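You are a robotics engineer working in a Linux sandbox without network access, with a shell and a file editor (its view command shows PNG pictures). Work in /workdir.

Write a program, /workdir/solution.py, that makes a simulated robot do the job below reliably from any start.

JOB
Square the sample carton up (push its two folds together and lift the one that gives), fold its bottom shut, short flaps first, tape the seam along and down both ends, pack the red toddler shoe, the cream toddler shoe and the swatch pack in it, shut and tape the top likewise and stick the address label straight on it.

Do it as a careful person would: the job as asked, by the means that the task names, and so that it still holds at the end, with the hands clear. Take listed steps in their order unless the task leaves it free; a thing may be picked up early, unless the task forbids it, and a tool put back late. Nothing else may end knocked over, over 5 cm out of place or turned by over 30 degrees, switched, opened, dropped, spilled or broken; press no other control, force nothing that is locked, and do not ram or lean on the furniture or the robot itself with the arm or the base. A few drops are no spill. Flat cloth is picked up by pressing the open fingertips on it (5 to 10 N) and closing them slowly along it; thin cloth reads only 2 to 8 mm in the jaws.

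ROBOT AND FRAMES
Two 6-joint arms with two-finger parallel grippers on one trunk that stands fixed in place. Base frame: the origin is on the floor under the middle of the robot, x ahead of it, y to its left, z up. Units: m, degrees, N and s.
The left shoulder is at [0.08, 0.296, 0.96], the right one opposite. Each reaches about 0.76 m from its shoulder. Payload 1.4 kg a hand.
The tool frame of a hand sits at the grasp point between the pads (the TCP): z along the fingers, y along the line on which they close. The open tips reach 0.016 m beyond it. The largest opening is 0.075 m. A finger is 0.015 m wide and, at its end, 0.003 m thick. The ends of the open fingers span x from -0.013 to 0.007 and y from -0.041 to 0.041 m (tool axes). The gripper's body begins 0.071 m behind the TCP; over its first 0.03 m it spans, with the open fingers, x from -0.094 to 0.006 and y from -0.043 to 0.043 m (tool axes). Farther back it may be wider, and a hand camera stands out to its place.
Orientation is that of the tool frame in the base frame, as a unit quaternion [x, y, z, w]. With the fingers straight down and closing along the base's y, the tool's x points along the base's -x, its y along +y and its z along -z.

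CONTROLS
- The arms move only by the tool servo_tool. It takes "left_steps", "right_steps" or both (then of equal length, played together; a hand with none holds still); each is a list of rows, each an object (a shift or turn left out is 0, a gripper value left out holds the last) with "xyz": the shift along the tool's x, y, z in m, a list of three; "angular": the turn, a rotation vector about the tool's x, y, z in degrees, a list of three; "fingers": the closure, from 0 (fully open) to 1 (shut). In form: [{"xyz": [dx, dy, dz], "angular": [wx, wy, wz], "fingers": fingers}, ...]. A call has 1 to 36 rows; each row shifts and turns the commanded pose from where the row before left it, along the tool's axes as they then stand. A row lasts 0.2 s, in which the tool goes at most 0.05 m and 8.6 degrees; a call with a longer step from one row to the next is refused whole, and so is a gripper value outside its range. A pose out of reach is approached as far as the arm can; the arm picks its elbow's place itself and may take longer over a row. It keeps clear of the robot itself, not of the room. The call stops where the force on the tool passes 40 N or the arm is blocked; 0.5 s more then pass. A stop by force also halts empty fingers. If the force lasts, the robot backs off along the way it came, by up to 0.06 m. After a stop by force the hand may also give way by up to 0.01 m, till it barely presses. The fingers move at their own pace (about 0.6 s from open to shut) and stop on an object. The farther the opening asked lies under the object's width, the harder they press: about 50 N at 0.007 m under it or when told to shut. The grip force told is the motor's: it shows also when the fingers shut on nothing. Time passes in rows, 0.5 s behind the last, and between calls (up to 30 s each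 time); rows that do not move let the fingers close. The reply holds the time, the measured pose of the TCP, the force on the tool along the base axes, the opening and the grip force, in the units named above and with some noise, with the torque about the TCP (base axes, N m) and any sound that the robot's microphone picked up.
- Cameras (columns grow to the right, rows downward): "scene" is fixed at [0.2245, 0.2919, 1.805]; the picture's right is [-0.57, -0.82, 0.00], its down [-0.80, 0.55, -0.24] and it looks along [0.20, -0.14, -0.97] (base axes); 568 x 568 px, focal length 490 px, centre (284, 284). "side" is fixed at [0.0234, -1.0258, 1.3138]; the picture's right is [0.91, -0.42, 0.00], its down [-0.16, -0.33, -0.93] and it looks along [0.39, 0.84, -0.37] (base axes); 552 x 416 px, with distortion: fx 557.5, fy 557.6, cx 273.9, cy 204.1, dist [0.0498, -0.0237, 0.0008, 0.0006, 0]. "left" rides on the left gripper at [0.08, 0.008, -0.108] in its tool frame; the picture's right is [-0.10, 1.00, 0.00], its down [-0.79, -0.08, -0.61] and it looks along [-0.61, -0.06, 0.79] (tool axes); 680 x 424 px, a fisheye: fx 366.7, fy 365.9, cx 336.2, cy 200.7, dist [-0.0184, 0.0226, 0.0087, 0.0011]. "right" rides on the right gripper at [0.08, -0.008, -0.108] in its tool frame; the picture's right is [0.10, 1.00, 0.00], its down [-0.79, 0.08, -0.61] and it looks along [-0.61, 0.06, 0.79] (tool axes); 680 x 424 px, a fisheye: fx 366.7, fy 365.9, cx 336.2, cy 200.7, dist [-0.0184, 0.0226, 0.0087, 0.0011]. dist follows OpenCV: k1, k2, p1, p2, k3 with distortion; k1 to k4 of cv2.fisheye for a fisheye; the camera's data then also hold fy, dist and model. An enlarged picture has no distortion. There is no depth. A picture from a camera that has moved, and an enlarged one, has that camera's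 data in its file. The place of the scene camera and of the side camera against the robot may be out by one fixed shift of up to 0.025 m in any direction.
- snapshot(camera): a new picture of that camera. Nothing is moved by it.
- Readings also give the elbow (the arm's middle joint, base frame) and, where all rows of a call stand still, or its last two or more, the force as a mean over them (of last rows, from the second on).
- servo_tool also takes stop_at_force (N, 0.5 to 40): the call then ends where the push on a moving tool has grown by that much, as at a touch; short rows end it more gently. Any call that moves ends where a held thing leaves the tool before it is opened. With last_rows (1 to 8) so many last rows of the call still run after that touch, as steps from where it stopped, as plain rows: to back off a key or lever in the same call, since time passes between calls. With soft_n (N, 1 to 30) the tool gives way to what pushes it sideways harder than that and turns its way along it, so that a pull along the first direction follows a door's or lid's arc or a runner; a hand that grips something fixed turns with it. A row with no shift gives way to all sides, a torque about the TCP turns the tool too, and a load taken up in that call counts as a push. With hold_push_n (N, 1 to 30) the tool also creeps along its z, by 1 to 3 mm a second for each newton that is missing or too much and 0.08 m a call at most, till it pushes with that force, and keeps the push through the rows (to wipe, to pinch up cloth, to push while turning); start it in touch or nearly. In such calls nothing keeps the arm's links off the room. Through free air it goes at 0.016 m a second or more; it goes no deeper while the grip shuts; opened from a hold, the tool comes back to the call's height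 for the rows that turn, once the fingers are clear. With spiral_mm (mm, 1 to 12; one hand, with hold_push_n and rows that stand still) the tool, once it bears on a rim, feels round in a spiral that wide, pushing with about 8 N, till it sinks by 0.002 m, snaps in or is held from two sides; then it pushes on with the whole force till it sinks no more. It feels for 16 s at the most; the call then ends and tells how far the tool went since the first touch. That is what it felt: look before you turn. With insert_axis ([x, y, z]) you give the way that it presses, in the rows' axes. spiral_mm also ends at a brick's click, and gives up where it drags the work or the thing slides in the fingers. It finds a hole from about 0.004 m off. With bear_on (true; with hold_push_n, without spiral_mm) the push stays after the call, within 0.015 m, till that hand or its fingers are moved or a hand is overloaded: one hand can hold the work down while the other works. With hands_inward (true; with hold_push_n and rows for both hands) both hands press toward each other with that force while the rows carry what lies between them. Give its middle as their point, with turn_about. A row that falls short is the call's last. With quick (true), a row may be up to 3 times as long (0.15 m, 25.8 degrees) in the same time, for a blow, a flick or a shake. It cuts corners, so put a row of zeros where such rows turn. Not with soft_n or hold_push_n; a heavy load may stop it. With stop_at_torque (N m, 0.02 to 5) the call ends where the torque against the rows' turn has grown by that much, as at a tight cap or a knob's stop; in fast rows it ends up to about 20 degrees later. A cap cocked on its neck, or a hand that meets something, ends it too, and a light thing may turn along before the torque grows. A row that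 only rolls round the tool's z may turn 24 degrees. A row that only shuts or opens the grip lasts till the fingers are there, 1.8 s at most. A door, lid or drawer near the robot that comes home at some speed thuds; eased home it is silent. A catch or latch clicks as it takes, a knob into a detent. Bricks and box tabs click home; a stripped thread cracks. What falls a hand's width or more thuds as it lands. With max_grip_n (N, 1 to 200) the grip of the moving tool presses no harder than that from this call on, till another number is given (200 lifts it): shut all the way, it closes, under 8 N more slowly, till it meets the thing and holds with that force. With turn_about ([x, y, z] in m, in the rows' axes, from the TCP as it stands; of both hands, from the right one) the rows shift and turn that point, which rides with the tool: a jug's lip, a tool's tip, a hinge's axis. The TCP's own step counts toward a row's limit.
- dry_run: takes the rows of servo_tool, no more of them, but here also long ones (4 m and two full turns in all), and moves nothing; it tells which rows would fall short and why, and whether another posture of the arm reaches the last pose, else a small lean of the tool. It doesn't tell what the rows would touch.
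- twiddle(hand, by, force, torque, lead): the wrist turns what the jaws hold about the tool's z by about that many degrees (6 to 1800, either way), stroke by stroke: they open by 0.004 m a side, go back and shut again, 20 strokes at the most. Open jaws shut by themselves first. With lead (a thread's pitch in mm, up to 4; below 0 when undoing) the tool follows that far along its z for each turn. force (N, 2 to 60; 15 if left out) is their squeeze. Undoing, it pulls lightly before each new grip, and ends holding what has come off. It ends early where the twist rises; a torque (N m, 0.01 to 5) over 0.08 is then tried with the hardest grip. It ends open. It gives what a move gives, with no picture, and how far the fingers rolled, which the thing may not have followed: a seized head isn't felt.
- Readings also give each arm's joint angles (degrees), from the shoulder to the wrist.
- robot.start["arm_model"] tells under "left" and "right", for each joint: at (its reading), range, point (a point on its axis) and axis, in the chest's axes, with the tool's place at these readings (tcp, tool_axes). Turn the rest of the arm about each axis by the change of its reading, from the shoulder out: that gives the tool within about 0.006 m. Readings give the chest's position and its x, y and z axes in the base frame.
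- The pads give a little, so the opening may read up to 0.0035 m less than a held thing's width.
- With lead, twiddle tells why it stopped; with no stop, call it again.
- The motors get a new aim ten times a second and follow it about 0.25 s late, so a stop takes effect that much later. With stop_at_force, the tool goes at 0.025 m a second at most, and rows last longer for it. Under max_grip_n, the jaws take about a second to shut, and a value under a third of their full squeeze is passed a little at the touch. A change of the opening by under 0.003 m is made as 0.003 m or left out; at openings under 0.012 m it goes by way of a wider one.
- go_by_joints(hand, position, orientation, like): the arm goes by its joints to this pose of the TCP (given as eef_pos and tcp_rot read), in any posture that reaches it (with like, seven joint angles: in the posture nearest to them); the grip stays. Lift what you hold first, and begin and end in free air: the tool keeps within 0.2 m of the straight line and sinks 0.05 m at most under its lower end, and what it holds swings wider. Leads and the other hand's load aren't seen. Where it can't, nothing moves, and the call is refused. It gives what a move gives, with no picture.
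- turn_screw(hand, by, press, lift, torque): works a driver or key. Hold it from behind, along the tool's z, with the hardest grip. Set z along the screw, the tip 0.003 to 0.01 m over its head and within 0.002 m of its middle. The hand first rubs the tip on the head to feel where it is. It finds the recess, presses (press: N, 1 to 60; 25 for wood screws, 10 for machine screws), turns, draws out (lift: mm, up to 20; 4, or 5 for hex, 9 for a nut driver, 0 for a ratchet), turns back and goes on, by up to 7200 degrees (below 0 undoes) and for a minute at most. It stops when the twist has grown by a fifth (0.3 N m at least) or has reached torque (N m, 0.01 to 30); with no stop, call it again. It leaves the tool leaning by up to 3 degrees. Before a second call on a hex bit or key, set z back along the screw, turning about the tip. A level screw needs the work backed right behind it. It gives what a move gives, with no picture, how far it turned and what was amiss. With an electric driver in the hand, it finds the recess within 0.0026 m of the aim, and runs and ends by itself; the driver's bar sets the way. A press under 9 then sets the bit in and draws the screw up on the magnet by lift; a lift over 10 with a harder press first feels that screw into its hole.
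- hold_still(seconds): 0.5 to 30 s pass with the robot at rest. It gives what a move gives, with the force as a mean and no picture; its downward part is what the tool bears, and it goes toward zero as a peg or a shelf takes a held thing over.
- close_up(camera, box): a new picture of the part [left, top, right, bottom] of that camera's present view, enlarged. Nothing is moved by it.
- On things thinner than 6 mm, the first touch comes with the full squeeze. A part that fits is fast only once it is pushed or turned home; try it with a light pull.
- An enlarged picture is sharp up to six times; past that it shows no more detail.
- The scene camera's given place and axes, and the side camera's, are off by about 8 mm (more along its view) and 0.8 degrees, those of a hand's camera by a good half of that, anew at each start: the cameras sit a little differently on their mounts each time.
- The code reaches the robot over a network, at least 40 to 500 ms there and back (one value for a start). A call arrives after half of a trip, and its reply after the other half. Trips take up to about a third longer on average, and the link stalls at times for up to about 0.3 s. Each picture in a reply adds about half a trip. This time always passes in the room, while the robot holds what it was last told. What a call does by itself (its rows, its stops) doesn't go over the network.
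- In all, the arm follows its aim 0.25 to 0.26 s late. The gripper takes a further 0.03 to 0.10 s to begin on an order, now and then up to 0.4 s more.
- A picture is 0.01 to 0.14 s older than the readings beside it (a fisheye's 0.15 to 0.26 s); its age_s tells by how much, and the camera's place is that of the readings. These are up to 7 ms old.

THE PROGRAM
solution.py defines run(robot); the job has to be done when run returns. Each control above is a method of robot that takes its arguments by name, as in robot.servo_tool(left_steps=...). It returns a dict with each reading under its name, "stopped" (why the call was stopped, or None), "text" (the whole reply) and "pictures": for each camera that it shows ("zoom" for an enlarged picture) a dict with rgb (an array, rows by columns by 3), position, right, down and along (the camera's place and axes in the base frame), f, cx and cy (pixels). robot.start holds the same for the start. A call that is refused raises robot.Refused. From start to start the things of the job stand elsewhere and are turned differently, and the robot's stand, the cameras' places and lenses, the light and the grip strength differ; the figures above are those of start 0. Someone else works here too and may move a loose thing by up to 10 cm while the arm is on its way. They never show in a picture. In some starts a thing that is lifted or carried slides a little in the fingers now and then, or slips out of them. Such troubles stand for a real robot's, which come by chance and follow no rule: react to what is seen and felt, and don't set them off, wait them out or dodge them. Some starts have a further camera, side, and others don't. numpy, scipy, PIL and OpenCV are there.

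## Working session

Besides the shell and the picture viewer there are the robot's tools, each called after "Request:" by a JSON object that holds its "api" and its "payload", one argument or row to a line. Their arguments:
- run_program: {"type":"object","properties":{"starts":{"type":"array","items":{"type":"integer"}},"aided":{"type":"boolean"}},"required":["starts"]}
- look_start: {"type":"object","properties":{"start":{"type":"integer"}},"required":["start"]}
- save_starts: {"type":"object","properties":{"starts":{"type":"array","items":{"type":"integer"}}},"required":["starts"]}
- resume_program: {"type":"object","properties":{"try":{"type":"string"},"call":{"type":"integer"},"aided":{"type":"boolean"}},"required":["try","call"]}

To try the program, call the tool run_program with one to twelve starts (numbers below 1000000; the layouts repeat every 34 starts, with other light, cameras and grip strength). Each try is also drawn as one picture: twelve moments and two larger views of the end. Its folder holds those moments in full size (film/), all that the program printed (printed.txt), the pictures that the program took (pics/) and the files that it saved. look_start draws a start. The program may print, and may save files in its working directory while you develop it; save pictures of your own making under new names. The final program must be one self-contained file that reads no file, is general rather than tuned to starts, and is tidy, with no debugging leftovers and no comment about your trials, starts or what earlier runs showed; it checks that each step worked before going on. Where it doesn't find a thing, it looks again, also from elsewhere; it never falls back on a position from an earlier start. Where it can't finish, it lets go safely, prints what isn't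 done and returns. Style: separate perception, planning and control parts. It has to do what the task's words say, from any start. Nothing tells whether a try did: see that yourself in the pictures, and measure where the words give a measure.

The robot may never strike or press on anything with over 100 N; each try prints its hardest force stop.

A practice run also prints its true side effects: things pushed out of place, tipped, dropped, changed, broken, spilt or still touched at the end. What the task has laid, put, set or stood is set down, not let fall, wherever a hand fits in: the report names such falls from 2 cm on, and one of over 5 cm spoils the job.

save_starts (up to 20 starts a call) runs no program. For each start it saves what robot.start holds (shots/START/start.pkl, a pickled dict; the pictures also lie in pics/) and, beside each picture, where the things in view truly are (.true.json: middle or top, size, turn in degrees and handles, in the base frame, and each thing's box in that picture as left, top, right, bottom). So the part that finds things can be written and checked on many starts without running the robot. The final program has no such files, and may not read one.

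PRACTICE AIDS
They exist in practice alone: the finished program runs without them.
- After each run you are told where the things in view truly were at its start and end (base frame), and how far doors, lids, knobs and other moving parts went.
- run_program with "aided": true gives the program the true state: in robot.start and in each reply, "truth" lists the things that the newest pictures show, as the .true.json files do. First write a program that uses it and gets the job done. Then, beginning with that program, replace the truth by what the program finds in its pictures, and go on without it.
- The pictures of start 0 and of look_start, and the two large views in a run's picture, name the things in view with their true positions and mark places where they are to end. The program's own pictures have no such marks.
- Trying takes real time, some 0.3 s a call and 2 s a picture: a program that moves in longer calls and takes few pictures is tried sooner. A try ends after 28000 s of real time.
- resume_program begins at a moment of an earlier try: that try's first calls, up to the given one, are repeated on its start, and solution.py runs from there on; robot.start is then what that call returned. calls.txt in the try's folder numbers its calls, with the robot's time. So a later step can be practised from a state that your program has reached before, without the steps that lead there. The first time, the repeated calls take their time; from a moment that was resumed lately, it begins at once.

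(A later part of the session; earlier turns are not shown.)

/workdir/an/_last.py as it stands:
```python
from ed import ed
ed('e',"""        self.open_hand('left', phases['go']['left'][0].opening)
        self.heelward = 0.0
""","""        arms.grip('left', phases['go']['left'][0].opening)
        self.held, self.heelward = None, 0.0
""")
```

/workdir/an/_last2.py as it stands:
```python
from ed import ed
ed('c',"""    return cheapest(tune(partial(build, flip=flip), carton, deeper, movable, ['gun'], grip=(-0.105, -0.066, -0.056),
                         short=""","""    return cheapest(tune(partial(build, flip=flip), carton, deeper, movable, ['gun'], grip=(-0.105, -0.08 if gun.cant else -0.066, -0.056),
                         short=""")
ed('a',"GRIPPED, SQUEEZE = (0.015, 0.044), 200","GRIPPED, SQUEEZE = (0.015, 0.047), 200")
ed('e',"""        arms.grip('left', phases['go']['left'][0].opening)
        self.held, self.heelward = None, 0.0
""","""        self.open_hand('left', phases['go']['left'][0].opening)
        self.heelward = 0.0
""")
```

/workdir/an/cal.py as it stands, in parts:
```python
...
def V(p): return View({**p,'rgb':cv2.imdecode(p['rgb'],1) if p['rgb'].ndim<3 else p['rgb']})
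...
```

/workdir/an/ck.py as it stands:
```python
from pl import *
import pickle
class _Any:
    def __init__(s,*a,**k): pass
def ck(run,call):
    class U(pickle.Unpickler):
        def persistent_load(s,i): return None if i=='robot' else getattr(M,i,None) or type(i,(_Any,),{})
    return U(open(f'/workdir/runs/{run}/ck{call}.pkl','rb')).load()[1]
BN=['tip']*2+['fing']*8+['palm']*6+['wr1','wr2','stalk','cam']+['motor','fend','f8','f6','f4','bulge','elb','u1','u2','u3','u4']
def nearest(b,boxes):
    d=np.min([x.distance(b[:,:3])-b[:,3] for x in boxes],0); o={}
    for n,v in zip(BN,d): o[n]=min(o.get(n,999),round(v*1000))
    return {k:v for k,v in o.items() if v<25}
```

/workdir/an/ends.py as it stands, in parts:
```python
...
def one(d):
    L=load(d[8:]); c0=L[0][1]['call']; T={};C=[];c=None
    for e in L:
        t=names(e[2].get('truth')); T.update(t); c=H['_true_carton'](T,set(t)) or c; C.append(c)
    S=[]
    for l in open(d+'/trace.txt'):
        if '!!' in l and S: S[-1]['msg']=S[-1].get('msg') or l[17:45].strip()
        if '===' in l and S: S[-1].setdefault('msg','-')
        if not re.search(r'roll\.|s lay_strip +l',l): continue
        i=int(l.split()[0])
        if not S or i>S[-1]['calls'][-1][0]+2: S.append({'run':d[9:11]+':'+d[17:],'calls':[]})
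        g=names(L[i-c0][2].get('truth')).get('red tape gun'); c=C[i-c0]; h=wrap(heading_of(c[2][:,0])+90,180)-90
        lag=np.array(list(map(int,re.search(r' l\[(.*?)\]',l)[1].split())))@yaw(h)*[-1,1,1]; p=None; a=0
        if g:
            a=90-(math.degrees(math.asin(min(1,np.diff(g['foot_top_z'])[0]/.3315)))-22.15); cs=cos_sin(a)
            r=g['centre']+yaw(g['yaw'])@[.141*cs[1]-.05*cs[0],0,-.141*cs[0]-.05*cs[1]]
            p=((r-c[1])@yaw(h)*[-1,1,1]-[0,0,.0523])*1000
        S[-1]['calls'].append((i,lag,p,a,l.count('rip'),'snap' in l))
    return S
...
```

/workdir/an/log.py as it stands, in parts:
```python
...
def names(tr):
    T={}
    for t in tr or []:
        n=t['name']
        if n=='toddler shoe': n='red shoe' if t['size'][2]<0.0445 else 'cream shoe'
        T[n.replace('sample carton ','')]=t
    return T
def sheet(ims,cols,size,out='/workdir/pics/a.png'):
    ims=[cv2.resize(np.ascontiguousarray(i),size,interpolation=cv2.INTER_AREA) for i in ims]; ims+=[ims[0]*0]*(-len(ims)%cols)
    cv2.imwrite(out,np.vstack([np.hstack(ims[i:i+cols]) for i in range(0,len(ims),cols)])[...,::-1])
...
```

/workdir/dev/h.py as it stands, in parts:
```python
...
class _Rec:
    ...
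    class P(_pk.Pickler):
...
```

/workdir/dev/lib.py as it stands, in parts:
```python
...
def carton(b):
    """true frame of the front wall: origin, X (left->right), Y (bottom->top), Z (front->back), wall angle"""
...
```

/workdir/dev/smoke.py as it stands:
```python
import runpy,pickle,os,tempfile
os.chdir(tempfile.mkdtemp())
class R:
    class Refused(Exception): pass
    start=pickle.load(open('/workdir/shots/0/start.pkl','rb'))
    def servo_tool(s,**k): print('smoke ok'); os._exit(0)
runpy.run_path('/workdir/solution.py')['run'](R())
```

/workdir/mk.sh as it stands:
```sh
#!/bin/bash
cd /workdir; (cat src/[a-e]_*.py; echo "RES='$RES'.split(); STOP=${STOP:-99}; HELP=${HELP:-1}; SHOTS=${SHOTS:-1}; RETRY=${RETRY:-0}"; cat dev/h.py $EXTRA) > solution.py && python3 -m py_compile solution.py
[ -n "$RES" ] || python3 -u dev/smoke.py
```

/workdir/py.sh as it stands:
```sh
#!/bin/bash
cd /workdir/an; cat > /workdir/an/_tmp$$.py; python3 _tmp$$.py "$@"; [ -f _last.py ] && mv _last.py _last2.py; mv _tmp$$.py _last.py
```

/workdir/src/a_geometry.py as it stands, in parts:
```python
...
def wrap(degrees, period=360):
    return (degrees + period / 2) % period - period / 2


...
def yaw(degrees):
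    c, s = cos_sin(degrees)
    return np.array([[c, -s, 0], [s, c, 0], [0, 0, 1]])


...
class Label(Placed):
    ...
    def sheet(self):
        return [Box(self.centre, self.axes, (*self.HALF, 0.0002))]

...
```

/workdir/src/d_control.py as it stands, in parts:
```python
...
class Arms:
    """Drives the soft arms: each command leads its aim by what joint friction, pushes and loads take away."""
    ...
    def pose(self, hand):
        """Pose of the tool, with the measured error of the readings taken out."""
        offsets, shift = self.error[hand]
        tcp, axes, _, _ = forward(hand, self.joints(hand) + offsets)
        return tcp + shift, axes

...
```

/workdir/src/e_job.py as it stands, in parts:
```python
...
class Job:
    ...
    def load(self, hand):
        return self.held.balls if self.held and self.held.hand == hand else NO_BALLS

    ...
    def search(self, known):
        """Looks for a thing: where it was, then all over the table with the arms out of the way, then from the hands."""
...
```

```bash
cd /workdir && sed -i "s/l.count('rip')/l.count(' rip')/" an/ends.py && cd an && python3 ends.py 062 064 068 >/dev/null; cd ..; ./py.sh <<'E'
import pickle,numpy as np
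R=pickle.load(open('ends.pkl','rb'))
for s in R:
    c=s['calls']
    if len(c)>7 and c[-1][2] is not None and (sum(x[4] for x in c[4:])<3 or s['run']=='68:116'):
        print(s['run'],c[0][0],' '.join('%d,%d,%d a%d%s|'%(*x[2],x[3],'r'*x[4]+'S'*x[5]) for x in c[4:] if x[2] is not None))
A=np.array([(c[2][2][0],c[2][3],c[2][1][0],c[2][1][2],c[4][2][2],c[4][3],c[4][1][0],c[4][1][2],c[-1][2][2],c[-1][1][2],c[3][2][2]) for c in (s['calls'] for s in R) if len(c)>7 and all(x[2] is not None for x in c)])
print(len(A),'e a_e lagout lagz | z0 a0 lagout0 lagz0 | zend lagzend | zround'); print(A.mean(0).round(1),A.std(0).round(1)); print(np.corrcoef(A.T).round(1))
top=[max(x[2][2] for x in s['calls'][4:]) for s in R if len(s['calls'])>7 and all(x[2] is not None for x in s['calls'])]; print(np.percentile(top,(0,5,20,50,80,95,100)).round())
E
```

```text
62:100 394 137,15,-20 a71| 136,15,-19 a71r| 137,20,-27 a70| 137,19,-36 a70| 137,16,-50 a70| 138,16,-64 a70|
62:89 178 138,15,-37 a73rS| 137,16,-27 a72| 137,15,-35 a72| 137,14,-48 a72r| 138,12,-60 a72| 138,12,-74 a72|
62:89 195 137,22,-18 a73| 137,18,-11 a72| 136,16,-20 a72| 137,16,-33 a72| 136,14,-47 a72rS| 137,14,-59 a72|
62:89 212 138,6,-30 a72rS| 138,3,-22 a71| 138,3,-32 a71| 137,1,-45 a71r| 137,0,-57 a71| 137,0,-71 a71|
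62:89 252 137,18,-29 a73| 137,17,-19 a73rS| 136,17,-28 a73| 136,16,-40 a73r| 137,16,-53 a73| 137,16,-66 a73|
62:89 269 137,22,-20 a72| 138,19,-11 a72| 137,17,-20 a72| 136,17,-33 a72| 136,16,-45 a72| 136,16,-59 a72|
62:89 327 138,28,-30 a73| 137,26,-21 a73| 136,26,-29 a73| 137,25,-39 a73| 137,25,-53 a73| 137,24,-66 a73|
62:89 383 137,20,-34 a73| 137,20,-27 a73| 137,19,-33 a73| 136,18,-45 a73| 136,18,-59 a73| 136,20,-70 a73|
62:89 441 137,26,-30 a72| 137,26,-25 a72| 137,27,-32 a72| 137,25,-43 a72| 137,25,-55 a72| 137,25,-69 a72|
62:89 457 138,13,-31 a72rS| 138,13,-23 a72| 137,11,-30 a72| 137,10,-42 a72r| 138,8,-55 a72| 138,9,-68 a72|
62:89 513 137,20,-32 a73| 137,19,-25 a72| 137,20,-31 a72| 137,20,-43 a72| 136,20,-55 a72| 136,19,-67 a72|
62:89 530 138,8,-31 a72rS| 139,7,-24 a72| 137,8,-33 a72| 137,7,-41 a72r| 137,6,-56 a72| 137,7,-68 a72|
62:89 610 136,17,-30 a73rS| 137,17,-21 a73| 135,16,-28 a73| 136,15,-41 a73r| 136,14,-51 a73| 136,14,-66 a73|
62:89 626 137,20,-24 a73| 137,18,-15 a73| 136,19,-23 a72| 135,18,-34 a73| 136,16,-46 a73rS| 136,15,-59 a73|
62:89 685 137,27,-34 a72| 137,25,-26 a72| 136,22,-33 a72| 137,21,-45 a72| 137,21,-58 a72| 137,21,-71 a71|
62:89 743 138,26,-33 a72| 138,24,-23 a72| 137,24,-31 a72| 137,23,-43 a72| 136,21,-57 a72| 137,21,-69 a72|
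62:89 759 137,10,-30 a73rS| 137,10,-22 a72| 137,8,-25 a72| 137,9,-38 a72| 136,6,-52 a72r| 137,8,-65 a72|
62:89 819 137,22,-31 a73| 137,23,-22 a72| 136,20,-31 a72| 136,20,-43 a72| 136,19,-55 a72| 136,18,-67 a72|
62:89 835 138,7,-33 a73rS| 138,7,-25 a73| 137,8,-30 a72| 137,6,-40 a73r| 137,6,-54 a72| 136,4,-68 a73|
62:89 894 137,23,-33 a72| 137,24,-26 a72| 136,21,-31 a72| 136,20,-45 a72| 136,20,-57 a72| 137,19,-69 a72|
62:89 911 137,11,-29 a73rS| 137,9,-22 a72| 136,9,-28 a71| 137,8,-39 a71| 137,7,-52 a71r| 137,6,-65 a71|
62:89 972 137,15,-35 a72rS| 137,13,-26 a72| 136,14,-31 a72| 136,13,-43 a72r| 136,12,-58 a72| 136,12,-70 a72|
64:111 147 138,16,-18 a67| 138,16,-22 a67| 138,11,-39 a68| 138,9,-53 a68r| 137,5,-86 a67|
68:116 140 136,-6,-8 a67r| 136,-2,-14 a67| 136,-2,-25 a67r| 136,-4,-40 a68r| 136,-4,-54 a68|
68:116 203 136,-13,-3 a67| 136,-11,-10 a67r| 136,-12,-24 a67r| 135,-15,-37 a68| 136,-14,-50 a68|
68:116 231 136,-16,-14 a67| 135,-11,-19 a67r| 135,-12,-33 a67| 136,-15,-47 a67| 136,-15,-59 a67|
68:116 335 136,-14,-9 a67| 136,-12,-15 a67r| 136,-13,-28 a67r| 136,-12,-42 a67r| 137,-14,-55 a67|
68:116 548 136,-8,-22 a71r| 137,-5,-14 a71r| 136,-3,-23 a71r| 136,-5,-36 a71| 136,-6,-50 a71r| 136,-6,-64 a71rS|
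68:116 604 137,-12,-21 a72| 137,-9,-16 a72r| 136,-5,-24 a72r| 136,-6,-34 a72| 136,-8,-49 a72r| 136,-8,-60 a72rS|
149 e a_e lagout lagz | z0 a0 lagout0 lagz0 | zend lagzend | zround
[100.5  72.7   7.3   7.1 -19.9  71.    1.2   4.6 -64.7  -2.3 -12.9] [8.7 3.5 5.2 2.9 7.5 4.1 3.1 6.4 6.5 5.2 3.8]
[[ 1.  -0.6 -0.8 -0.5  0.7 -0.5  0.5 -0.7  0.2 -0.3  0.5]
 [-0.6  1.   0.8  0.5 -0.7  0.8 -0.1  0.8 -0.3  0.5 -0.4]
 [-0.8  0.8  1.   0.4 -0.7  0.6 -0.1  0.7 -0.4  0.5 -0.5]
 [-0.5  0.5  0.4  1.  -0.5  0.4 -0.   0.5 -0.2  0.3 -0.4]
 [ 0.7 -0.7 -0.7 -0.5  1.  -0.5  0.2 -0.9  0.5 -0.5  0.8]
 [-0.5  0.8  0.6  0.4 -0.5  1.  -0.   0.6 -0.2  0.4 -0.3]
 [ 0.5 -0.1 -0.1 -0.   0.2 -0.   1.  -0.1  0.1 -0.1  0.1]
 [-0.7  0.8  0.7  0.5 -0.9  0.6 -0.1  1.  -0.3  0.5 -0.6]
 [ 0.2 -0.3 -0.4 -0.2  0.5 -0.2  0.1 -0.3  1.  -0.9  0.6]
 [-0.3  0.5  0.5  0.3 -0.5  0.4 -0.1  0.5 -0.9  1.  -0.5]
 [ 0.5 -0.4 -0.5 -0.4  0.8 -0.3  0.1 -0.6  0.6 -0.5  1. ]]
[-28. -25. -20. -15. -12.  -9.  -4.]
```

```bash
cd /workdir && ./py.sh <<'E'
import pickle,numpy as np,glob,cv2,json
R=[s for s in pickle.load(open('ends.pkl','rb')) if s['run'][:2]!='62']
by={}
for s in R:
    c=s['calls']
    if len(c)>7 and all(x[2] is not None for x in c): by.setdefault(s['run'],[]).append((c[0][2][1],c[2][2][1],c[6][2][1],c[2][2][0]+c[2][1][0],c[2][2][0],c[1][1][0],c[2][1][0],c[4][2][2]+c[4][1][2],c[-1][2][2]+c[-1][1][2]))
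for k,v in by.items(): print(k,' | '.join('%d %d %d'%x[:3] for x in v),' e+lag',np.array(v)[:,3].round())
A=np.vstack(list(by.values())); print(A.mean(0).round(1),A.std(0).round(1),np.corrcoef(A[:,5],A[:,6])[0,1])
print([f.split('/')[-1][:-4] for f in sorted(glob.glob('../runs/067_start120/pics/*.png'))][20:])
E
```

```text
64:104 4 7 4 | -4 -1 -4 | 0 4 3 | 1 6 7 | 0 2 4  e+lag [116. 113. 116. 108. 114.]
64:105 0 0 1 | -4 0 0 | 0 1 0 | -2 0 1  e+lag [110. 111. 108. 108.]
64:106 10 11 10 | -1 0 -1 | -1 -3 -6 | -4 -4 -6 | 0 0 0  e+lag [112. 110. 119. 116. 116.]
64:107 1 1 1 | -5 -3 -6 | 2 -1 -1 | 4 2 0  e+lag [115. 113. 112. 110.]
64:108 0 -3 -4 | -5 -6 -7 | -2 1 -2 | 0 2 -2  e+lag [113. 114. 116. 115.]
64:109 5 2 0 | -1 -3 -5 | 0 -1 0 | 4 0 0  e+lag [113. 115. 112. 114.]
64:110 1 0 2 | 0 0 1  e+lag [106. 105.]
64:111 14 15 11 | -1 -1 -4 | -2 -5 -8 | 0 2 3 | 1 1 4 | 0 2 4 | 6 10 12  e+lag [111. 109. 108. 108. 101. 108. 103.]
64:112 0 0 -2 | 0 -7 -10 | 3 2 4 | 6 3 4  e+lag [108. 110. 109. 108.]
64:89 8 9 12 | 8 2 7 | 8 12 12 | 3 8 10  e+lag [112. 112. 115. 114.]
64:98 2 3 5 | 5 2 0 | 6 2 5 | 7 7 6  e+lag [115. 118. 119. 119.]
64:99 5 7 7 | -5 4 1 | 1 5 6 | 2 10 9  e+lag [109. 108. 108. 108.]
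68:114 -1 3 -2 | -9 -8 -7 | -2 -2 0 | 10 11 12  e+lag [108. 105. 110. 106.]
68:116 1 -1 -2 | -7 -9 -12 | -5 -10 -12 | -7 -8 -13 | -1 0 -3 | -6 -3 -5  e+lag [119. 117. 117. 118. 117. 118.]
68:117 16 10 6 | 4 -2 -5 | 5 2 4 | -1 -6 -5 | 10 3 5  e+lag [110. 109. 118. 114. 108.]
68:120 12 10 8 | 0 0 3 | 4 8 7 | 0 4 2  e+lag [111. 108. 107. 110.]
68:121 1 -2 -3 | -4 -2 -3 | 3 5 2 | 5 3 1  e+lag [110. 114. 111. 111.]
68:122 16 15 15 | 0 0 -2 | 0 4 3 | 6 7 5  e+lag [118. 118. 119. 120.]
[  1.7   1.9   1.2 112.1 106.1   4.4   6.  -14.7 -67.9] [5.4 5.7 6.4 4.3 5.8 3.4 4.4 3.  3.2] 0.8934520492441625
['080_zoom', '090_zoom', '093_zoom', '101_zoom', '112_zoom', '115_zoom', '126_zoom', '128_zoom', '129_zoom', '132_zoom', '171_zoom', '172_zoom', '180_zoom', '190_zoom', '200_zoom', '202_zoom', '210_zoom', '248_zoom', '249_zoom', '252_zoom', '254_zoom', '327_zoom', '328_zoom', '331_zoom', '333_zoom', '404_zoom', '405_zoom', '408_zoom', '410_zoom', '423_zoom', '425_zoom', '493_zoom', '494_zoom', '497_zoom', '499_zoom', '571_zoom', '572_zoom']
```

```bash
cd /workdir && cat > an/pp.py <<'E'
"""pp.py cols size RUN_startS:n,n  -> sheet of an unaided run's pictures"""
import sys,glob,cv2,numpy as np
ims=[]; w=int(sys.argv[2]); cols=int(sys.argv[1])
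for a in sys.argv[3:]:
    r,ns=a.split(':')
    for n in ns.split(','):
        im=cv2.imread(glob.glob(f'/workdir/runs/{r}/pics/{int(n):03d}_*.png')[0]); im=cv2.resize(im,(w,w),interpolation=cv2.INTER_AREA)
        cv2.putText(im,r[9:]+':'+n,(4,16),0,.5,(0,255,255),1); ims.append(im)
ims+=[ims[0]*0]*(-len(ims)%cols); cv2.imwrite('/workdir/pics/a.png',np.vstack([np.hstack(ims[i:i+cols]) for i in range(0,len(ims),cols)]))
E
python3 an/pp.py 4 300 067_start120:172,249,328,405,423,494,572,254
```

```text
(no output)
```

View /workdir/pics/a.png

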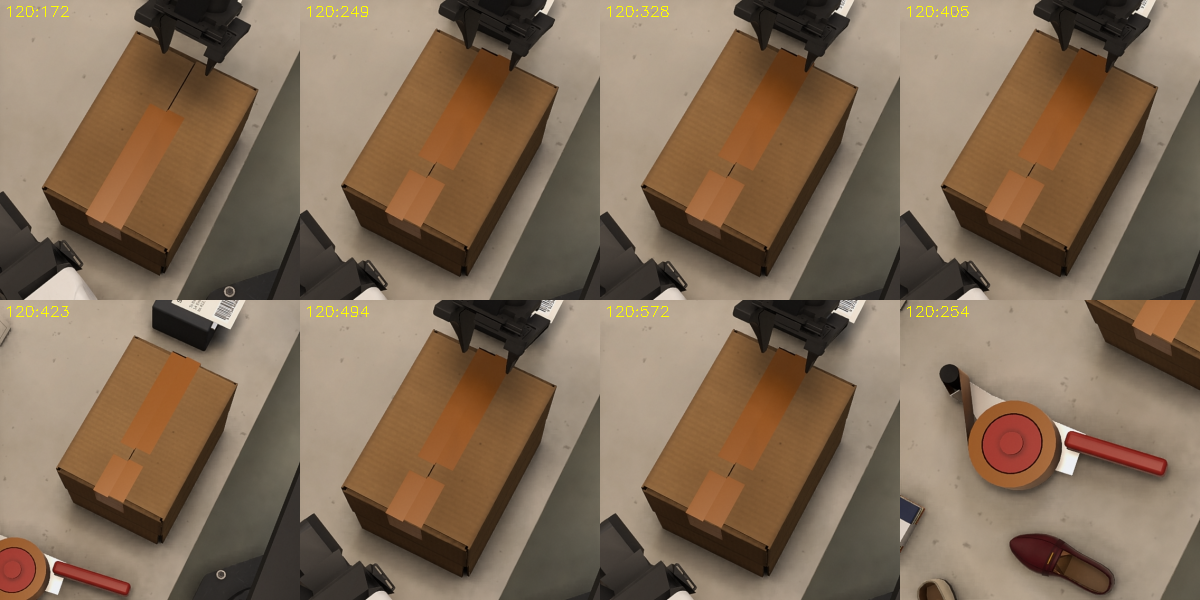

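```bash
cd /workdir && cat > dev/x_roll.py <<'E'

_work = Arms.work
def _work2(self, paths, *a, **k):
    f = _sys._getframe(1); ph = f.f_back.f_locals.get('phases') if f.f_code.co_name == 'roll' else None
    src = f.f_locals.get('paths') if ph else None
    if ph and src is ph['press']:
        for c in _CAMS: self.robot.snapshot(camera=c)
    _work(self, paths, *a, **k)
    if ph and (src is ph['press'] or src is ph['seam'] or src is ph['lean']):
        for c in _CAMS: self.robot.snapshot(camera=c)
Arms.work = _work2
_CAMS = ('left', 'right', 'scene')
E
ls runs/068_start120/ck*; RES="068_start120 $(grep '=== 5' runs/068_start120/trace.txt | grep -o 'call [0-9]*' | cut -c6-)" STOP=6 HELP=0 SHOTS=0 RETRY=1 EXTRA=dev/x_roll.py ./mk.sh; grep '=== 5' runs/068_start120/trace.txt; sed -n '/^class View/,/^class Look/p' src/b_perception.py
```

```text
runs/068_start120/ck0.pkl
runs/068_start120/ck105.pkl
runs/068_start120/ck205.pkl
runs/068_start120/ck214.pkl
runs/068_start120/ck223.pkl
runs/068_start120/ck257.pkl
runs/068_start120/ck284.pkl
runs/068_start120/ck317.pkl
runs/068_start120/ck32.pkl
runs/068_start120/ck343.pkl
runs/068_start120/ck351.pkl
runs/068_start120/ck371.pkl
runs/068_start120/ck480.pkl
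runs/068_start120/ck52.pkl
runs/068_start120/ck66.pkl
runs/068_start120/ck93.pkl
=== 5 tape the bottom (call 105, real 274s)
class View:
    """A picture with its camera."""

    def __init__(self, picture):
        self.rgb = np.asarray(picture['rgb'], np.uint8)
        self.origin = np.array(picture['position'], float)
        self.axes = np.column_stack([picture['right'], picture['down'], picture['along']])
        self.focus = np.array([picture['f'], picture.get('fy', picture['f'])], float)
        self.middle = np.array([picture['cx'], picture['cy']], float) - 0.5
        self.fisheye = picture['dist'] if picture.get('model') == 'fisheye' else None

    def placed(self, origin, axes):
        view = copy.copy(self)
        view.origin, view.axes = origin, axes
        return view

    def project(self, points):
        local = (np.asarray(points) - self.origin) @ self.axes
        if self.fisheye is None:
            return self.middle + self.focus * local[..., :2] / local[..., 2:]
        radius = np.linalg.norm(local[..., :2], axis=-1, keepdims=True) + 1e-9
        angle = np.arctan2(radius, local[..., 2:]).clip(0, 1.4)
        angle = angle * np.polyval([*self.fisheye[::-1], 1], angle ** 2)
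        return self.middle + self.focus * local[..., :2] * angle / radius

    def on_level(self, pixels, z):
        """Where the rays through pixels of an undistorted picture meet the level z."""
        flat = (np.asarray(pixels, float) - self.middle) / self.focus
        rays = np.concatenate([flat, np.ones_like(flat[..., :1])], -1) @ self.axes.T
        return self.origin + rays * (z - self.origin[2]) / rays[..., 2:]

    def pixel_size(self, point):
        return np.linalg.norm(point - self.origin, axis=-1) / self.focus[0]

    def shows(self, pixels):
        return ((pixels > 3) & (pixels < np.array(self.rgb.shape[1::-1]) - 4)).all(-1)

    def silhouette(self, boxes):
        image = np.zeros(self.rgb.shape[:2], np.uint8)
        for box in boxes:
            points = self.project(box.corners() if self.fisheye is None else edge_points([box]))
            cv2.fillConvexPoly(image, cv2.convexHull(np.round(points * 16).astype(np.int32)), 1, shift=4)
        return image > 0


def edge_points(boxes, count=10):
    """Points along the boxes' edges, leaving out the very short ones."""
    ends = np.array([box.corners() for box in boxes])[:, BOX_EDGES].reshape(-1, 2, 3)
    ends = ends[np.linalg.norm(ends[:, 0] - ends[:, 1], axis=1) > 0.012]
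    share = ((np.arange(count) + 0.5) / count)[:, None]
    return (ends[:, :1] * (1 - share) + ends[:, 1:] * share).reshape(-1, 3)


def disc(radius):
    return cv2.getStructuringElement(cv2.MORPH_ELLIPSE, (2 * max(1, round(radius)) + 1,) * 2)


def morph(mask, operation, radius):
    return cv2.morphologyEx(mask.astype(np.uint8), operation, disc(radius)) > 0


def blobs(mask):
    """The connected parts of a mask with their holes filled, largest first."""
    contours = cv2.findContours(mask.astype(np.uint8), cv2.RETR_EXTERNAL, cv2.CHAIN_APPROX_NONE)[0]
    for contour in sorted(contours, key=cv2.contourArea, reverse=True):
        yield cv2.drawContours(np.zeros(mask.shape, np.uint8), [contour], 0, 1, -1) > 0


def filled(mask):
    contours = cv2.findContours(mask.astype(np.uint8), cv2.RETR_EXTERNAL, cv2.CHAIN_APPROX_NONE)[0]
    return cv2.drawContours(np.zeros(mask.shape, np.uint8), contours, -1, 1, -1) > 0


def hull(mask):
    corners = cv2.convexHull(np.argwhere(mask)[:, ::-1].astype(np.int32))
    return cv2.fillConvexPoly(np.zeros(mask.shape, np.uint8), corners, 1) > 0


def signed_distance(mask):
    inside, outside = (cv2.distanceTransform(part.astype(np.uint8), cv2.DIST_L2, 5) for part in (mask, ~mask))
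    return np.where(mask, 0.5 - inside, outside - 0.5).clip(-1000, 1000).astype(float)


def sample(image, pixels):
    return map_coordinates(image, np.moveaxis(pixels[..., ::-1], -1, 0), order=1, mode='nearest')


def outline_of(view, boxes):
    """Which of the boxes' edge points lie on their outline in the view."""
    pixels = view.project(edge_points(boxes))
    silhouette = filled(morph(view.silhouette(boxes), cv2.MORPH_CLOSE, 0.005 / view.pixel_size(boxes[0].centre)))
    return view.shows(pixels) & (sample(signed_distance(silhouette), pixels) > -1.3)


def table_white(view):
    """The table's colour in a view."""
    spots = np.stack(np.meshgrid(np.arange(0.3, 0.68, 0.01), np.arange(-0.5, 0.55, 0.01), [TABLE]), -1).reshape(-1, 3)
    pixels = view.project(spots)
    columns, rows = pixels[view.shows(pixels)].astype(int).T
    colours = view.rgb[rows, columns].astype(float)
    if len(colours) < 50:
        raise Trouble('the table is not in view')
    blue = colours[:, 2]
    low, high = np.percentile(blue[blue >= 0.68 * np.percentile(blue, 98)], (45, 80))
    return np.median(colours[(blue >= low) & (blue <= high)], axis=0)


class Look:
```

Request:
{"api": "resume_program", "payload": {
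  "try": "068_start120",
  "call": 105,
  "aided": true
}}

```text
start 120: the program ran to its end; ended at 578 s after 106 calls; force stops 0; side effects: none; picture: runs/069_start120/film.png
truly, at the start (base frame, m): sample carton middle [0.472, -0.052, 0.742], turned -94.0 degrees; toddler shoe middle [0.422, 0.257, 0.762], turned -2.0 degrees; sample carton inside top [0.428, -0.049, 0.828], turned -94.0 degrees; toddler shoe middle [0.508, 0.386, 0.763], turned 136.0 degrees; swatch pack middle [0.637, 0.3, 0.752], turned -94.0 degrees; address label middle [0.413, -0.439, 0.815], turned -94.0 degrees; label feeder middle [0.439, -0.441, 0.777], turned -94.0 degrees; sample carton right bottom flap middle [0.37, -0.251, 0.745], turned to -0.0 degrees (shut 90.0, open 0.0); sample carton back bottom flap middle [0.368, -0.216, 0.752], turned to 0.0 degrees (shut 90.0, open 0.0); sample carton back wall middle [0.462, -0.222, 0.752], turned to 178.0 degrees (shut 90.0, open 0.0); sample carton right top flap middle [0.549, -0.263, 0.745], turned to -0.0 degrees (shut 90.0, open 0.0); sample carton back top flap middle [0.555, -0.228, 0.752], turned to 0.0 degrees (shut 90.0, open 0.0)
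truly, at the end (base frame, m): sample carton middle [0.486, -0.12, 0.876], turned 85.0 degrees; toddler shoe middle [0.422, 0.257, 0.762], turned -2.0 degrees; sample carton inside top [0.4, -0.113, 0.921], turned 85.0 degrees; toddler shoe middle [0.508, 0.386, 0.763], turned 136.0 degrees; swatch pack middle [0.637, 0.3, 0.752], turned -94.0 degrees; address label middle [0.413, -0.439, 0.815], turned -94.0 degrees; sample carton left bottom flap middle [0.391, -0.194, 0.92], turned to 94.9 degrees (shut 90.0, open 0.0); sample carton right wall middle [0.41, 0.006, 0.876], turned to 91.4 degrees (shut 90.0, open 0.0); sample carton left wall middle [0.389, -0.236, 0.876], turned to 91.4 degrees (shut 90.0, open 0.0); red tape gun middle [0.498, 0.132, 0.769], turned 6.0 degrees; sample carton back bottom flap middle [0.356, -0.113, 0.927], turned to 90.4 degrees (shut 90.0, open 0.0); sample carton front bottom flap middle [0.443, -0.117, 0.927], turned to 90.7 degrees (shut 90.0, open 0.0); sample carton right top flap middle [0.41, 0.006, 0.787], turned to -0.0 degrees (shut 90.0, open 0.0); sample carton right bottom flap middle [0.407, -0.036, 0.914], turned to 102.3 degrees (shut 90.0, open 0.0); sample carton back wall middle [0.313, -0.11, 0.876], turned to 88.6 degrees (shut 90.0, open 0.0); sample carton left top flap middle [0.389, -0.236, 0.787], turned to -0.0 degrees (shut 90.0, open 0.0)
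truly, parts that move: sample carton right bottom flap turns from 90 (shut) to 0 (open) degrees: -0 at the start, -0 to 167.7 on the way, 102.3 at the end; sample carton back bottom flap turns from 90 (shut) to 0 (open) degrees: 0 at the start, -5.4 to 90.5 on the way, 90.4 at the end; sample carton back wall turns from 90 (shut) to 0 (open) degrees: 178 at the start, 45 to 178 on the way, 88.6 at the end; sample carton right top flap turns from 90 (shut) to 0 (open) degrees: -0 at the start, -0 to -0 on the way, -0 at the end; sample carton back top flap turns from 90 (shut) to 0 (open) degrees: 0 at the start, -1.4 to 1.8 on the way, -1.4 at the end; sample carton left bottom flap turns from 90 (shut) to 0 (open) degrees: 0 at the start, 0 to 154.9 on the way, 94.9 at the end; sample carton front bottom flap turns from 90 (shut) to 0 (open) degrees: 0 at the start, 0 to 90.7 on the way, 90.7 at the end; sample carton left wall turns from 90 (shut) to 0 (open) degrees: 2 at the start, 2 to 135 on the way, 91.4 at the end
done 577.1
```

```bash
cd /workdir && d=$(ls -d runs/069*); echo $d; grep "snapshot" $d/trace.txt | head -12 | awk '{printf "%s%s ", $2, substr($4,1,1)}'; ./py.sh <<E
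from cal import *
L=load('$d'[5:]); P=[(e[1]['camera'],V(e[2]['pictures'][e[1]['camera']]).rgb) for e in L if e[0]=='snapshot']
sheet([p for c,p in P[:12] if c=='left'][::1]+[P[1][1],P[10][1]],3,(453,283))
E
```

```text
runs/069_start120
125l 126r 127s 192l 193r 194s ERR IndexError list index out of range <module>:3 <module>:3 sheet([p for c,p in P[:12] if c=='left'][::1]+[P[1][1],P[10][1]],3,(453,283))
```

View /workdir/pics/a.png

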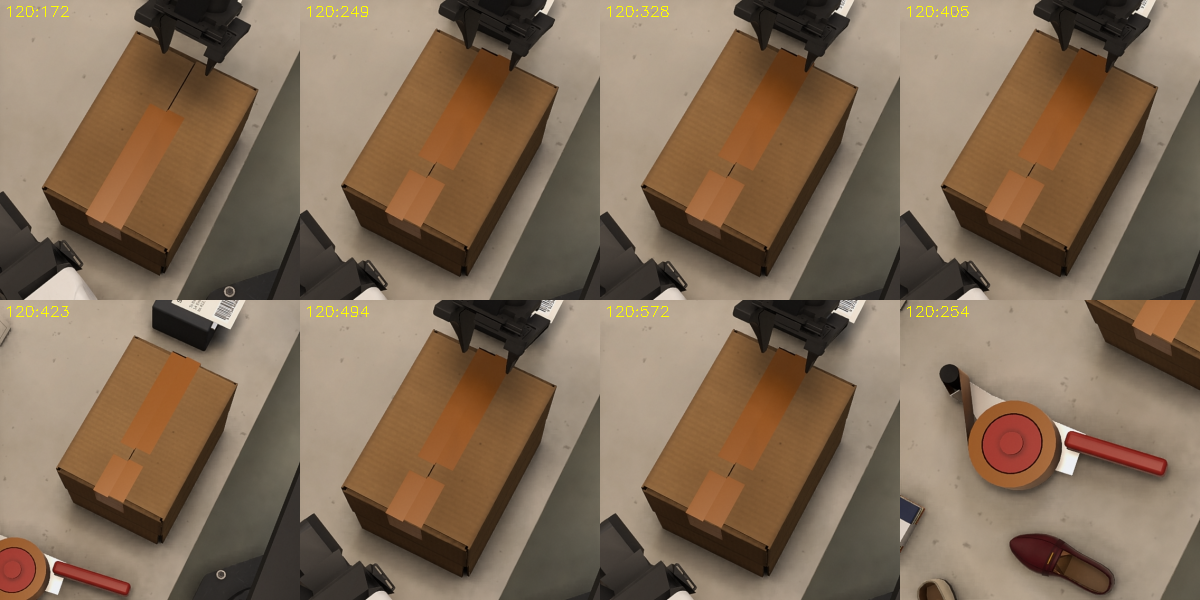

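```bash
cd /workdir && sed -i "s/ph = f.f_back.f_locals.get('phases') if/ph = (f.f_back.f_locals.get('phases') or f.f_back.f_back.f_locals.get('phases')) if/" dev/x_roll.py; RES="068_start120 105" STOP=6 HELP=0 SHOTS=0 RETRY=1 EXTRA=dev/x_roll.py ./mk.sh
```

```text
(no output)
```

Request:
{"api": "resume_program", "payload": {
  "try": "068_start120",
  "call": 105,
  "aided": true
}}

```text
start 120: the program ran to its end; ended at 584 s after 124 calls; force stops 0; side effects: none; picture: runs/070_start120/film.png
truly, at the start (base frame, m): sample carton middle [0.472, -0.052, 0.742], turned -94.0 degrees; toddler shoe middle [0.422, 0.257, 0.762], turned -2.0 degrees; sample carton inside top [0.428, -0.049, 0.828], turned -94.0 degrees; toddler shoe middle [0.508, 0.386, 0.763], turned 136.0 degrees; swatch pack middle [0.637, 0.3, 0.752], turned -94.0 degrees; address label middle [0.413, -0.439, 0.815], turned -94.0 degrees; label feeder middle [0.439, -0.441, 0.777], turned -94.0 degrees; sample carton right bottom flap middle [0.37, -0.251, 0.745], turned to -0.0 degrees (shut 90.0, open 0.0); sample carton back bottom flap middle [0.368, -0.216, 0.752], turned to 0.0 degrees (shut 90.0, open 0.0); sample carton back wall middle [0.462, -0.222, 0.752], turned to 178.0 degrees (shut 90.0, open 0.0); sample carton right top flap middle [0.549, -0.263, 0.745], turned to -0.0 degrees (shut 90.0, open 0.0); sample carton back top flap middle [0.555, -0.228, 0.752], turned to 0.0 degrees (shut 90.0, open 0.0)
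truly, at the end (base frame, m): sample carton middle [0.484, -0.121, 0.876], turned 84.0 degrees; toddler shoe middle [0.422, 0.257, 0.762], turned -2.0 degrees; sample carton inside top [0.398, -0.112, 0.921], turned 84.0 degrees; toddler shoe middle [0.508, 0.386, 0.763], turned 136.0 degrees; swatch pack middle [0.637, 0.3, 0.752], turned -94.0 degrees; address label middle [0.413, -0.439, 0.815], turned -94.0 degrees; sample carton left bottom flap middle [0.389, -0.193, 0.92], turned to 94.3 degrees (shut 90.0, open 0.0); sample carton right wall middle [0.409, 0.006, 0.876], turned to 91.6 degrees (shut 90.0, open 0.0); sample carton left wall middle [0.386, -0.236, 0.876], turned to 91.6 degrees (shut 90.0, open 0.0); sample carton back bottom flap middle [0.354, -0.113, 0.927], turned to 90.4 degrees (shut 90.0, open 0.0); sample carton front bottom flap middle [0.441, -0.117, 0.927], turned to 90.6 degrees (shut 90.0, open 0.0); sample carton right top flap middle [0.409, 0.006, 0.787], turned to -0.0 degrees (shut 90.0, open 0.0); red tape gun middle [0.505, 0.13, 0.769], turned 6.0 degrees; sample carton right bottom flap middle [0.407, -0.036, 0.914], turned to 102.2 degrees (shut 90.0, open 0.0); sample carton back wall middle [0.311, -0.109, 0.876], turned to 88.4 degrees (shut 90.0, open 0.0); sample carton left top flap middle [0.386, -0.236, 0.787], turned to -0.0 degrees (shut 90.0, open 0.0)
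truly, parts that move: sample carton right bottom flap turns from 90 (shut) to 0 (open) degrees: -0 at the start, -0 to 102.6 on the way, 102.2 at the end; sample carton back bottom flap turns from 90 (shut) to 0 (open) degrees: 0 at the start, 0 to 90.4 on the way, 90.4 at the end; sample carton back wall turns from 90 (shut) to 0 (open) degrees: 178 at the start, 88.2 to 178 on the way, 88.4 at the end; sample carton right top flap turns from 90 (shut) to 0 (open) degrees: -0 at the start, -0 to -0 on the way, -0 at the end; sample carton back top flap turns from 90 (shut) to 0 (open) degrees: 0 at the start, -0.6 to 1.2 on the way, -0.5 at the end; sample carton right wall turns from 90 (shut) to 0 (open) degrees: 91.8 at the start, 91.6 to 91.8 on the way, 91.6 at the end; sample carton front bottom flap turns from 90 (shut) to 0 (open) degrees: 53.5 at the start, 53.5 to 90.6 on the way, 90.6 at the end; sample carton left bottom flap turns from 90 (shut) to 0 (open) degrees: 94.5 at the start, 94.3 to 94.5 on the way, 94.3 at the end
done 583.4
```

```bash
cd /workdir && d=$(ls -d runs/070*); grep "snapshot" $d/trace.txt | awk '{printf "%s%s ", $2, substr($4,1,1)}'; ./py.sh <<E
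from cal import *
L=load('$d'[5:]); P=[(e[1]['camera'],V(e[2]['pictures'][e[1]['camera']]).rgb) for e in L if e[0]=='snapshot']
sheet([P[i][1] for i in (0,3,9,15,4)]+[P[5][1][110:300,120:424]],3,(453,283))
E
```

```text
123l 124r 125s 127l 128r 129s 131l 132r 133s 137l 138r 139s 197l 198r 199s 201l 202r 203s 205l 206r 207s 211l 212r 213s 
```

View /workdir/pics/a.png

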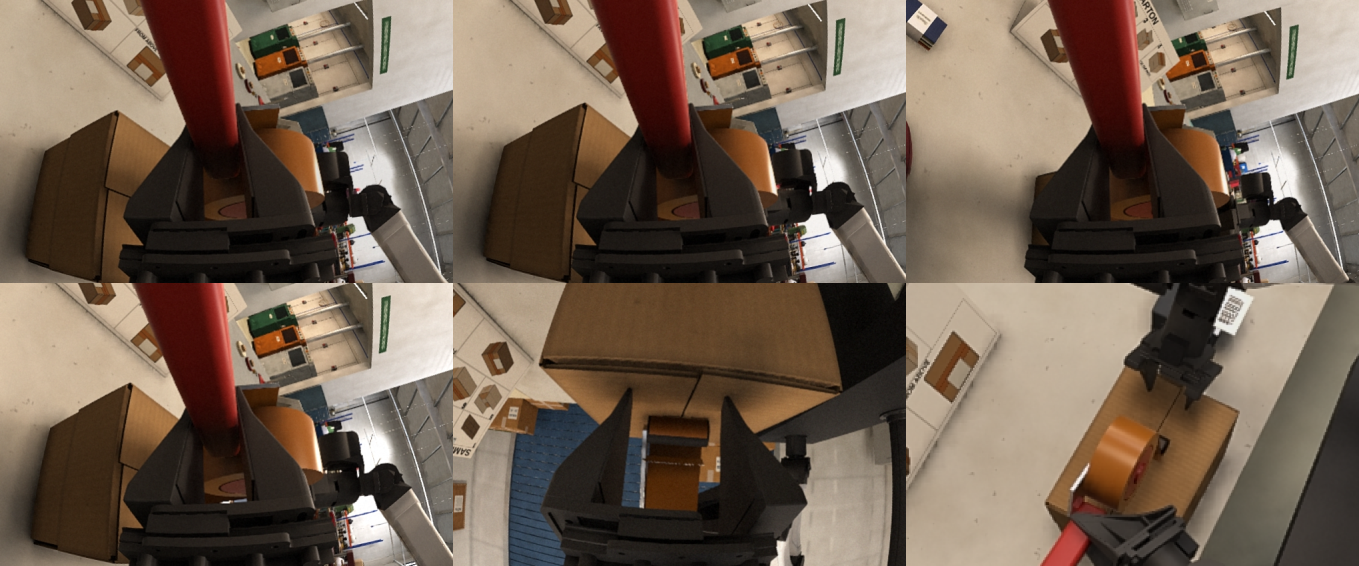

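```bash
cd /workdir && ./py.sh <<'E'
from ck import *
import re,glob
R=[s for s in pickle.load(open('ends.pkl','rb')) if s['run'][:2]!='62' and len(s['calls'])>3 and s['calls'][0][2] is not None]
def one(run):
    d='0%s_start%s'%tuple(run.split(':')); L=load(d); tr=open(f'../runs/{d}/trace.txt').read().splitlines(); out=[]
    j=ck(d,sorted(int(re.search(r'ck(\d+)',f)[1]) for f in glob.glob(f'../runs/{d}/ck*.pkl'))[3])
    for s in R:
        if s['run']!=run: continue
        i=s['calls'][0][0]; k=next(n for n,l in enumerate(tr) if l.startswith('%3d '%i))
        e=next(re.search(r'SEE carton \S+ \[.*?\] (\S+) err \[(\S+) (\S+)\]',l) for l in tr[k::-1] if re.search('SEE carton.*err',l))
        h=wrap(float(e[1])+90,180)-90; ce=np.array([float(e[2]),float(e[3]),0])@yaw(h)[:,1]
        gi=next(int(l.split()[0]) for l in tr[k::-1] if 'grip left 0.000' in l); li=next(int(l.split()[0]) for l in tr[k::-1] if '.LIFT' in l)
        def rel(n,lying):
            j.arms.reading=L[n][2]; tcp,Rt=j.arms.pose('left'); g=names(L[n][2]['truth']).get('red tape gun')
            if not g: return np.nan,np.nan
            v=np.array(g['centre'])-g['handles'][0]
            if not lying:
                n_=yaw(g['yaw'])[:,1]; t=n_@Rt; return math.degrees(math.atan2(abs(t[0]),abs(t[2]))),(np.array(g['handles'][0])-tcp)@n_*1000
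            t=v@Rt; return math.degrees(math.atan2(t[2],-t[0])),(tcp-np.array(g['handles'][0]))[2]*1000
        j.arms.reading=L[i][2]; tcp,Rt=j.arms.pose('left'); t=yaw(h)[:,1]@Rt; want=math.degrees(math.atan2(abs(t[0]),abs(t[2])))
        out.append((s['calls'][0][2][1],ce,s['calls'][0][1][1],want,*rel(gi,1),rel(li,1)[0],*rel(i,0)))
    return run,out
from multiprocessing import Pool
A=[]
print('lat carton_err lag | tilt wanted, at grip, dz, at lift, at press, d')
for run,o in Pool(2).map(one,sorted({s['run'] for s in R})):
    A+=o
    if run[:2]=='68': print(run,' || '.join('%d %d %d|%.0f %.0f %.0f %.0f %.0f %.0f'%x for x in o[:5]))
A=np.array(A); A=A[~np.isnan(A).any(1)]
X=np.column_stack([A[:,1],A[:,2],A[:,4]-A[:,3],A[:,6]-A[:,4],A[:,7]-A[:,6],A[:,5],A[:,8]-A[:,5]]); print(len(A),X.mean(0).round(1),X.std(0).round(1))
for cols in ([0],[1],[1,2],[1,3],[1,4],[1,3,4],[1,2,3,4],[0,1,5,6],[0,1,2,3,4,5,6]):
    Z=np.column_stack([X[:,cols],np.ones(len(X))]); b=np.linalg.lstsq(Z,A[:,0],rcond=None)[0]; print(cols,b.round(1),(A[:,0]-Z@b).std().round(1))
E
```

```text
lat carton_err lag | tilt wanted, at grip, dz, at lift, at press, d
68:114 -1 1 4|23 22 -1 23 24 -5 || -9 2 2|27 26 -4 27 26 -9 || -2 0 3|21 21 -3 22 21 -4 || 10 2 1|20 20 -2 21 23 -5
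68:116 1 9 0|21 21 -1 21 20 -10 || -7 10 0|20 20 -5 21 19 -15 || -8 10 2|21 20 -5 21 20 -13 || -5 10 -1|20 20 -5 21 20 -14 || -7 9 0|21 20 -5 21 19 -15
68:117 16 -2 2|21 21 -2 21 24 6 || 5 -1 0|21 21 -2 22 22 6 || 4 -1 0|20 21 -2 22 21 5 || 5 -2 4|21 21 -1 22 21 6 || -1 -2 1|20 20 -2 20 19 4
68:120 12 7 0|20 21 -0 22 24 -10 || 0 7 2|21 20 -0 20 21 -9 || 4 6 2|21 21 -0 21 23 -7 || 0 6 1|21 22 -4 23 23 -11
68:121 1 -1 -2|20 20 -3 20 21 -5 || -4 0 2|20 21 -1 22 22 -4 || 3 0 2|20 20 -1 21 22 -3 || 5 0 0|19 21 -2 21 22 -4
68:122 16 9 0|20 20 -1 20 24 -8 || 0 9 0|20 21 -4 21 21 -12 || 0 8 3|22 22 -3 22 23 -10 || 6 8 3|22 23 -1 23 24 -7
82 [ 0.3  2.6 -0.1  0.4  0.4 -2.   0.5] [6.1 2.2 1.1 0.3 1.6 1.3 7.3]
[0] [-0.2  1.8] 5.5
[1] [-0.2  2.3] 5.6
[1, 2] [-0.2  0.   2.3] 5.6
[1, 3] [-0.2 -1.4  2.8] 5.6
[1, 4] [-0.1  1.6  1.4] 5.0
[1, 3, 4] [-0.1  0.1  1.6  1.4] 5.0
[1, 2, 3, 4] [0.2 1.3 0.6 2.  0.5] 4.8
[0, 1, 5, 6] [ 0.4 -0.7  1.5  0.6  6.2] 4.6
[0, 1, 2, 3, 4, 5, 6] [ 1.1 -0.4  1.1  2.3  3.1  1.3  1.1  2.3] 2.6
```

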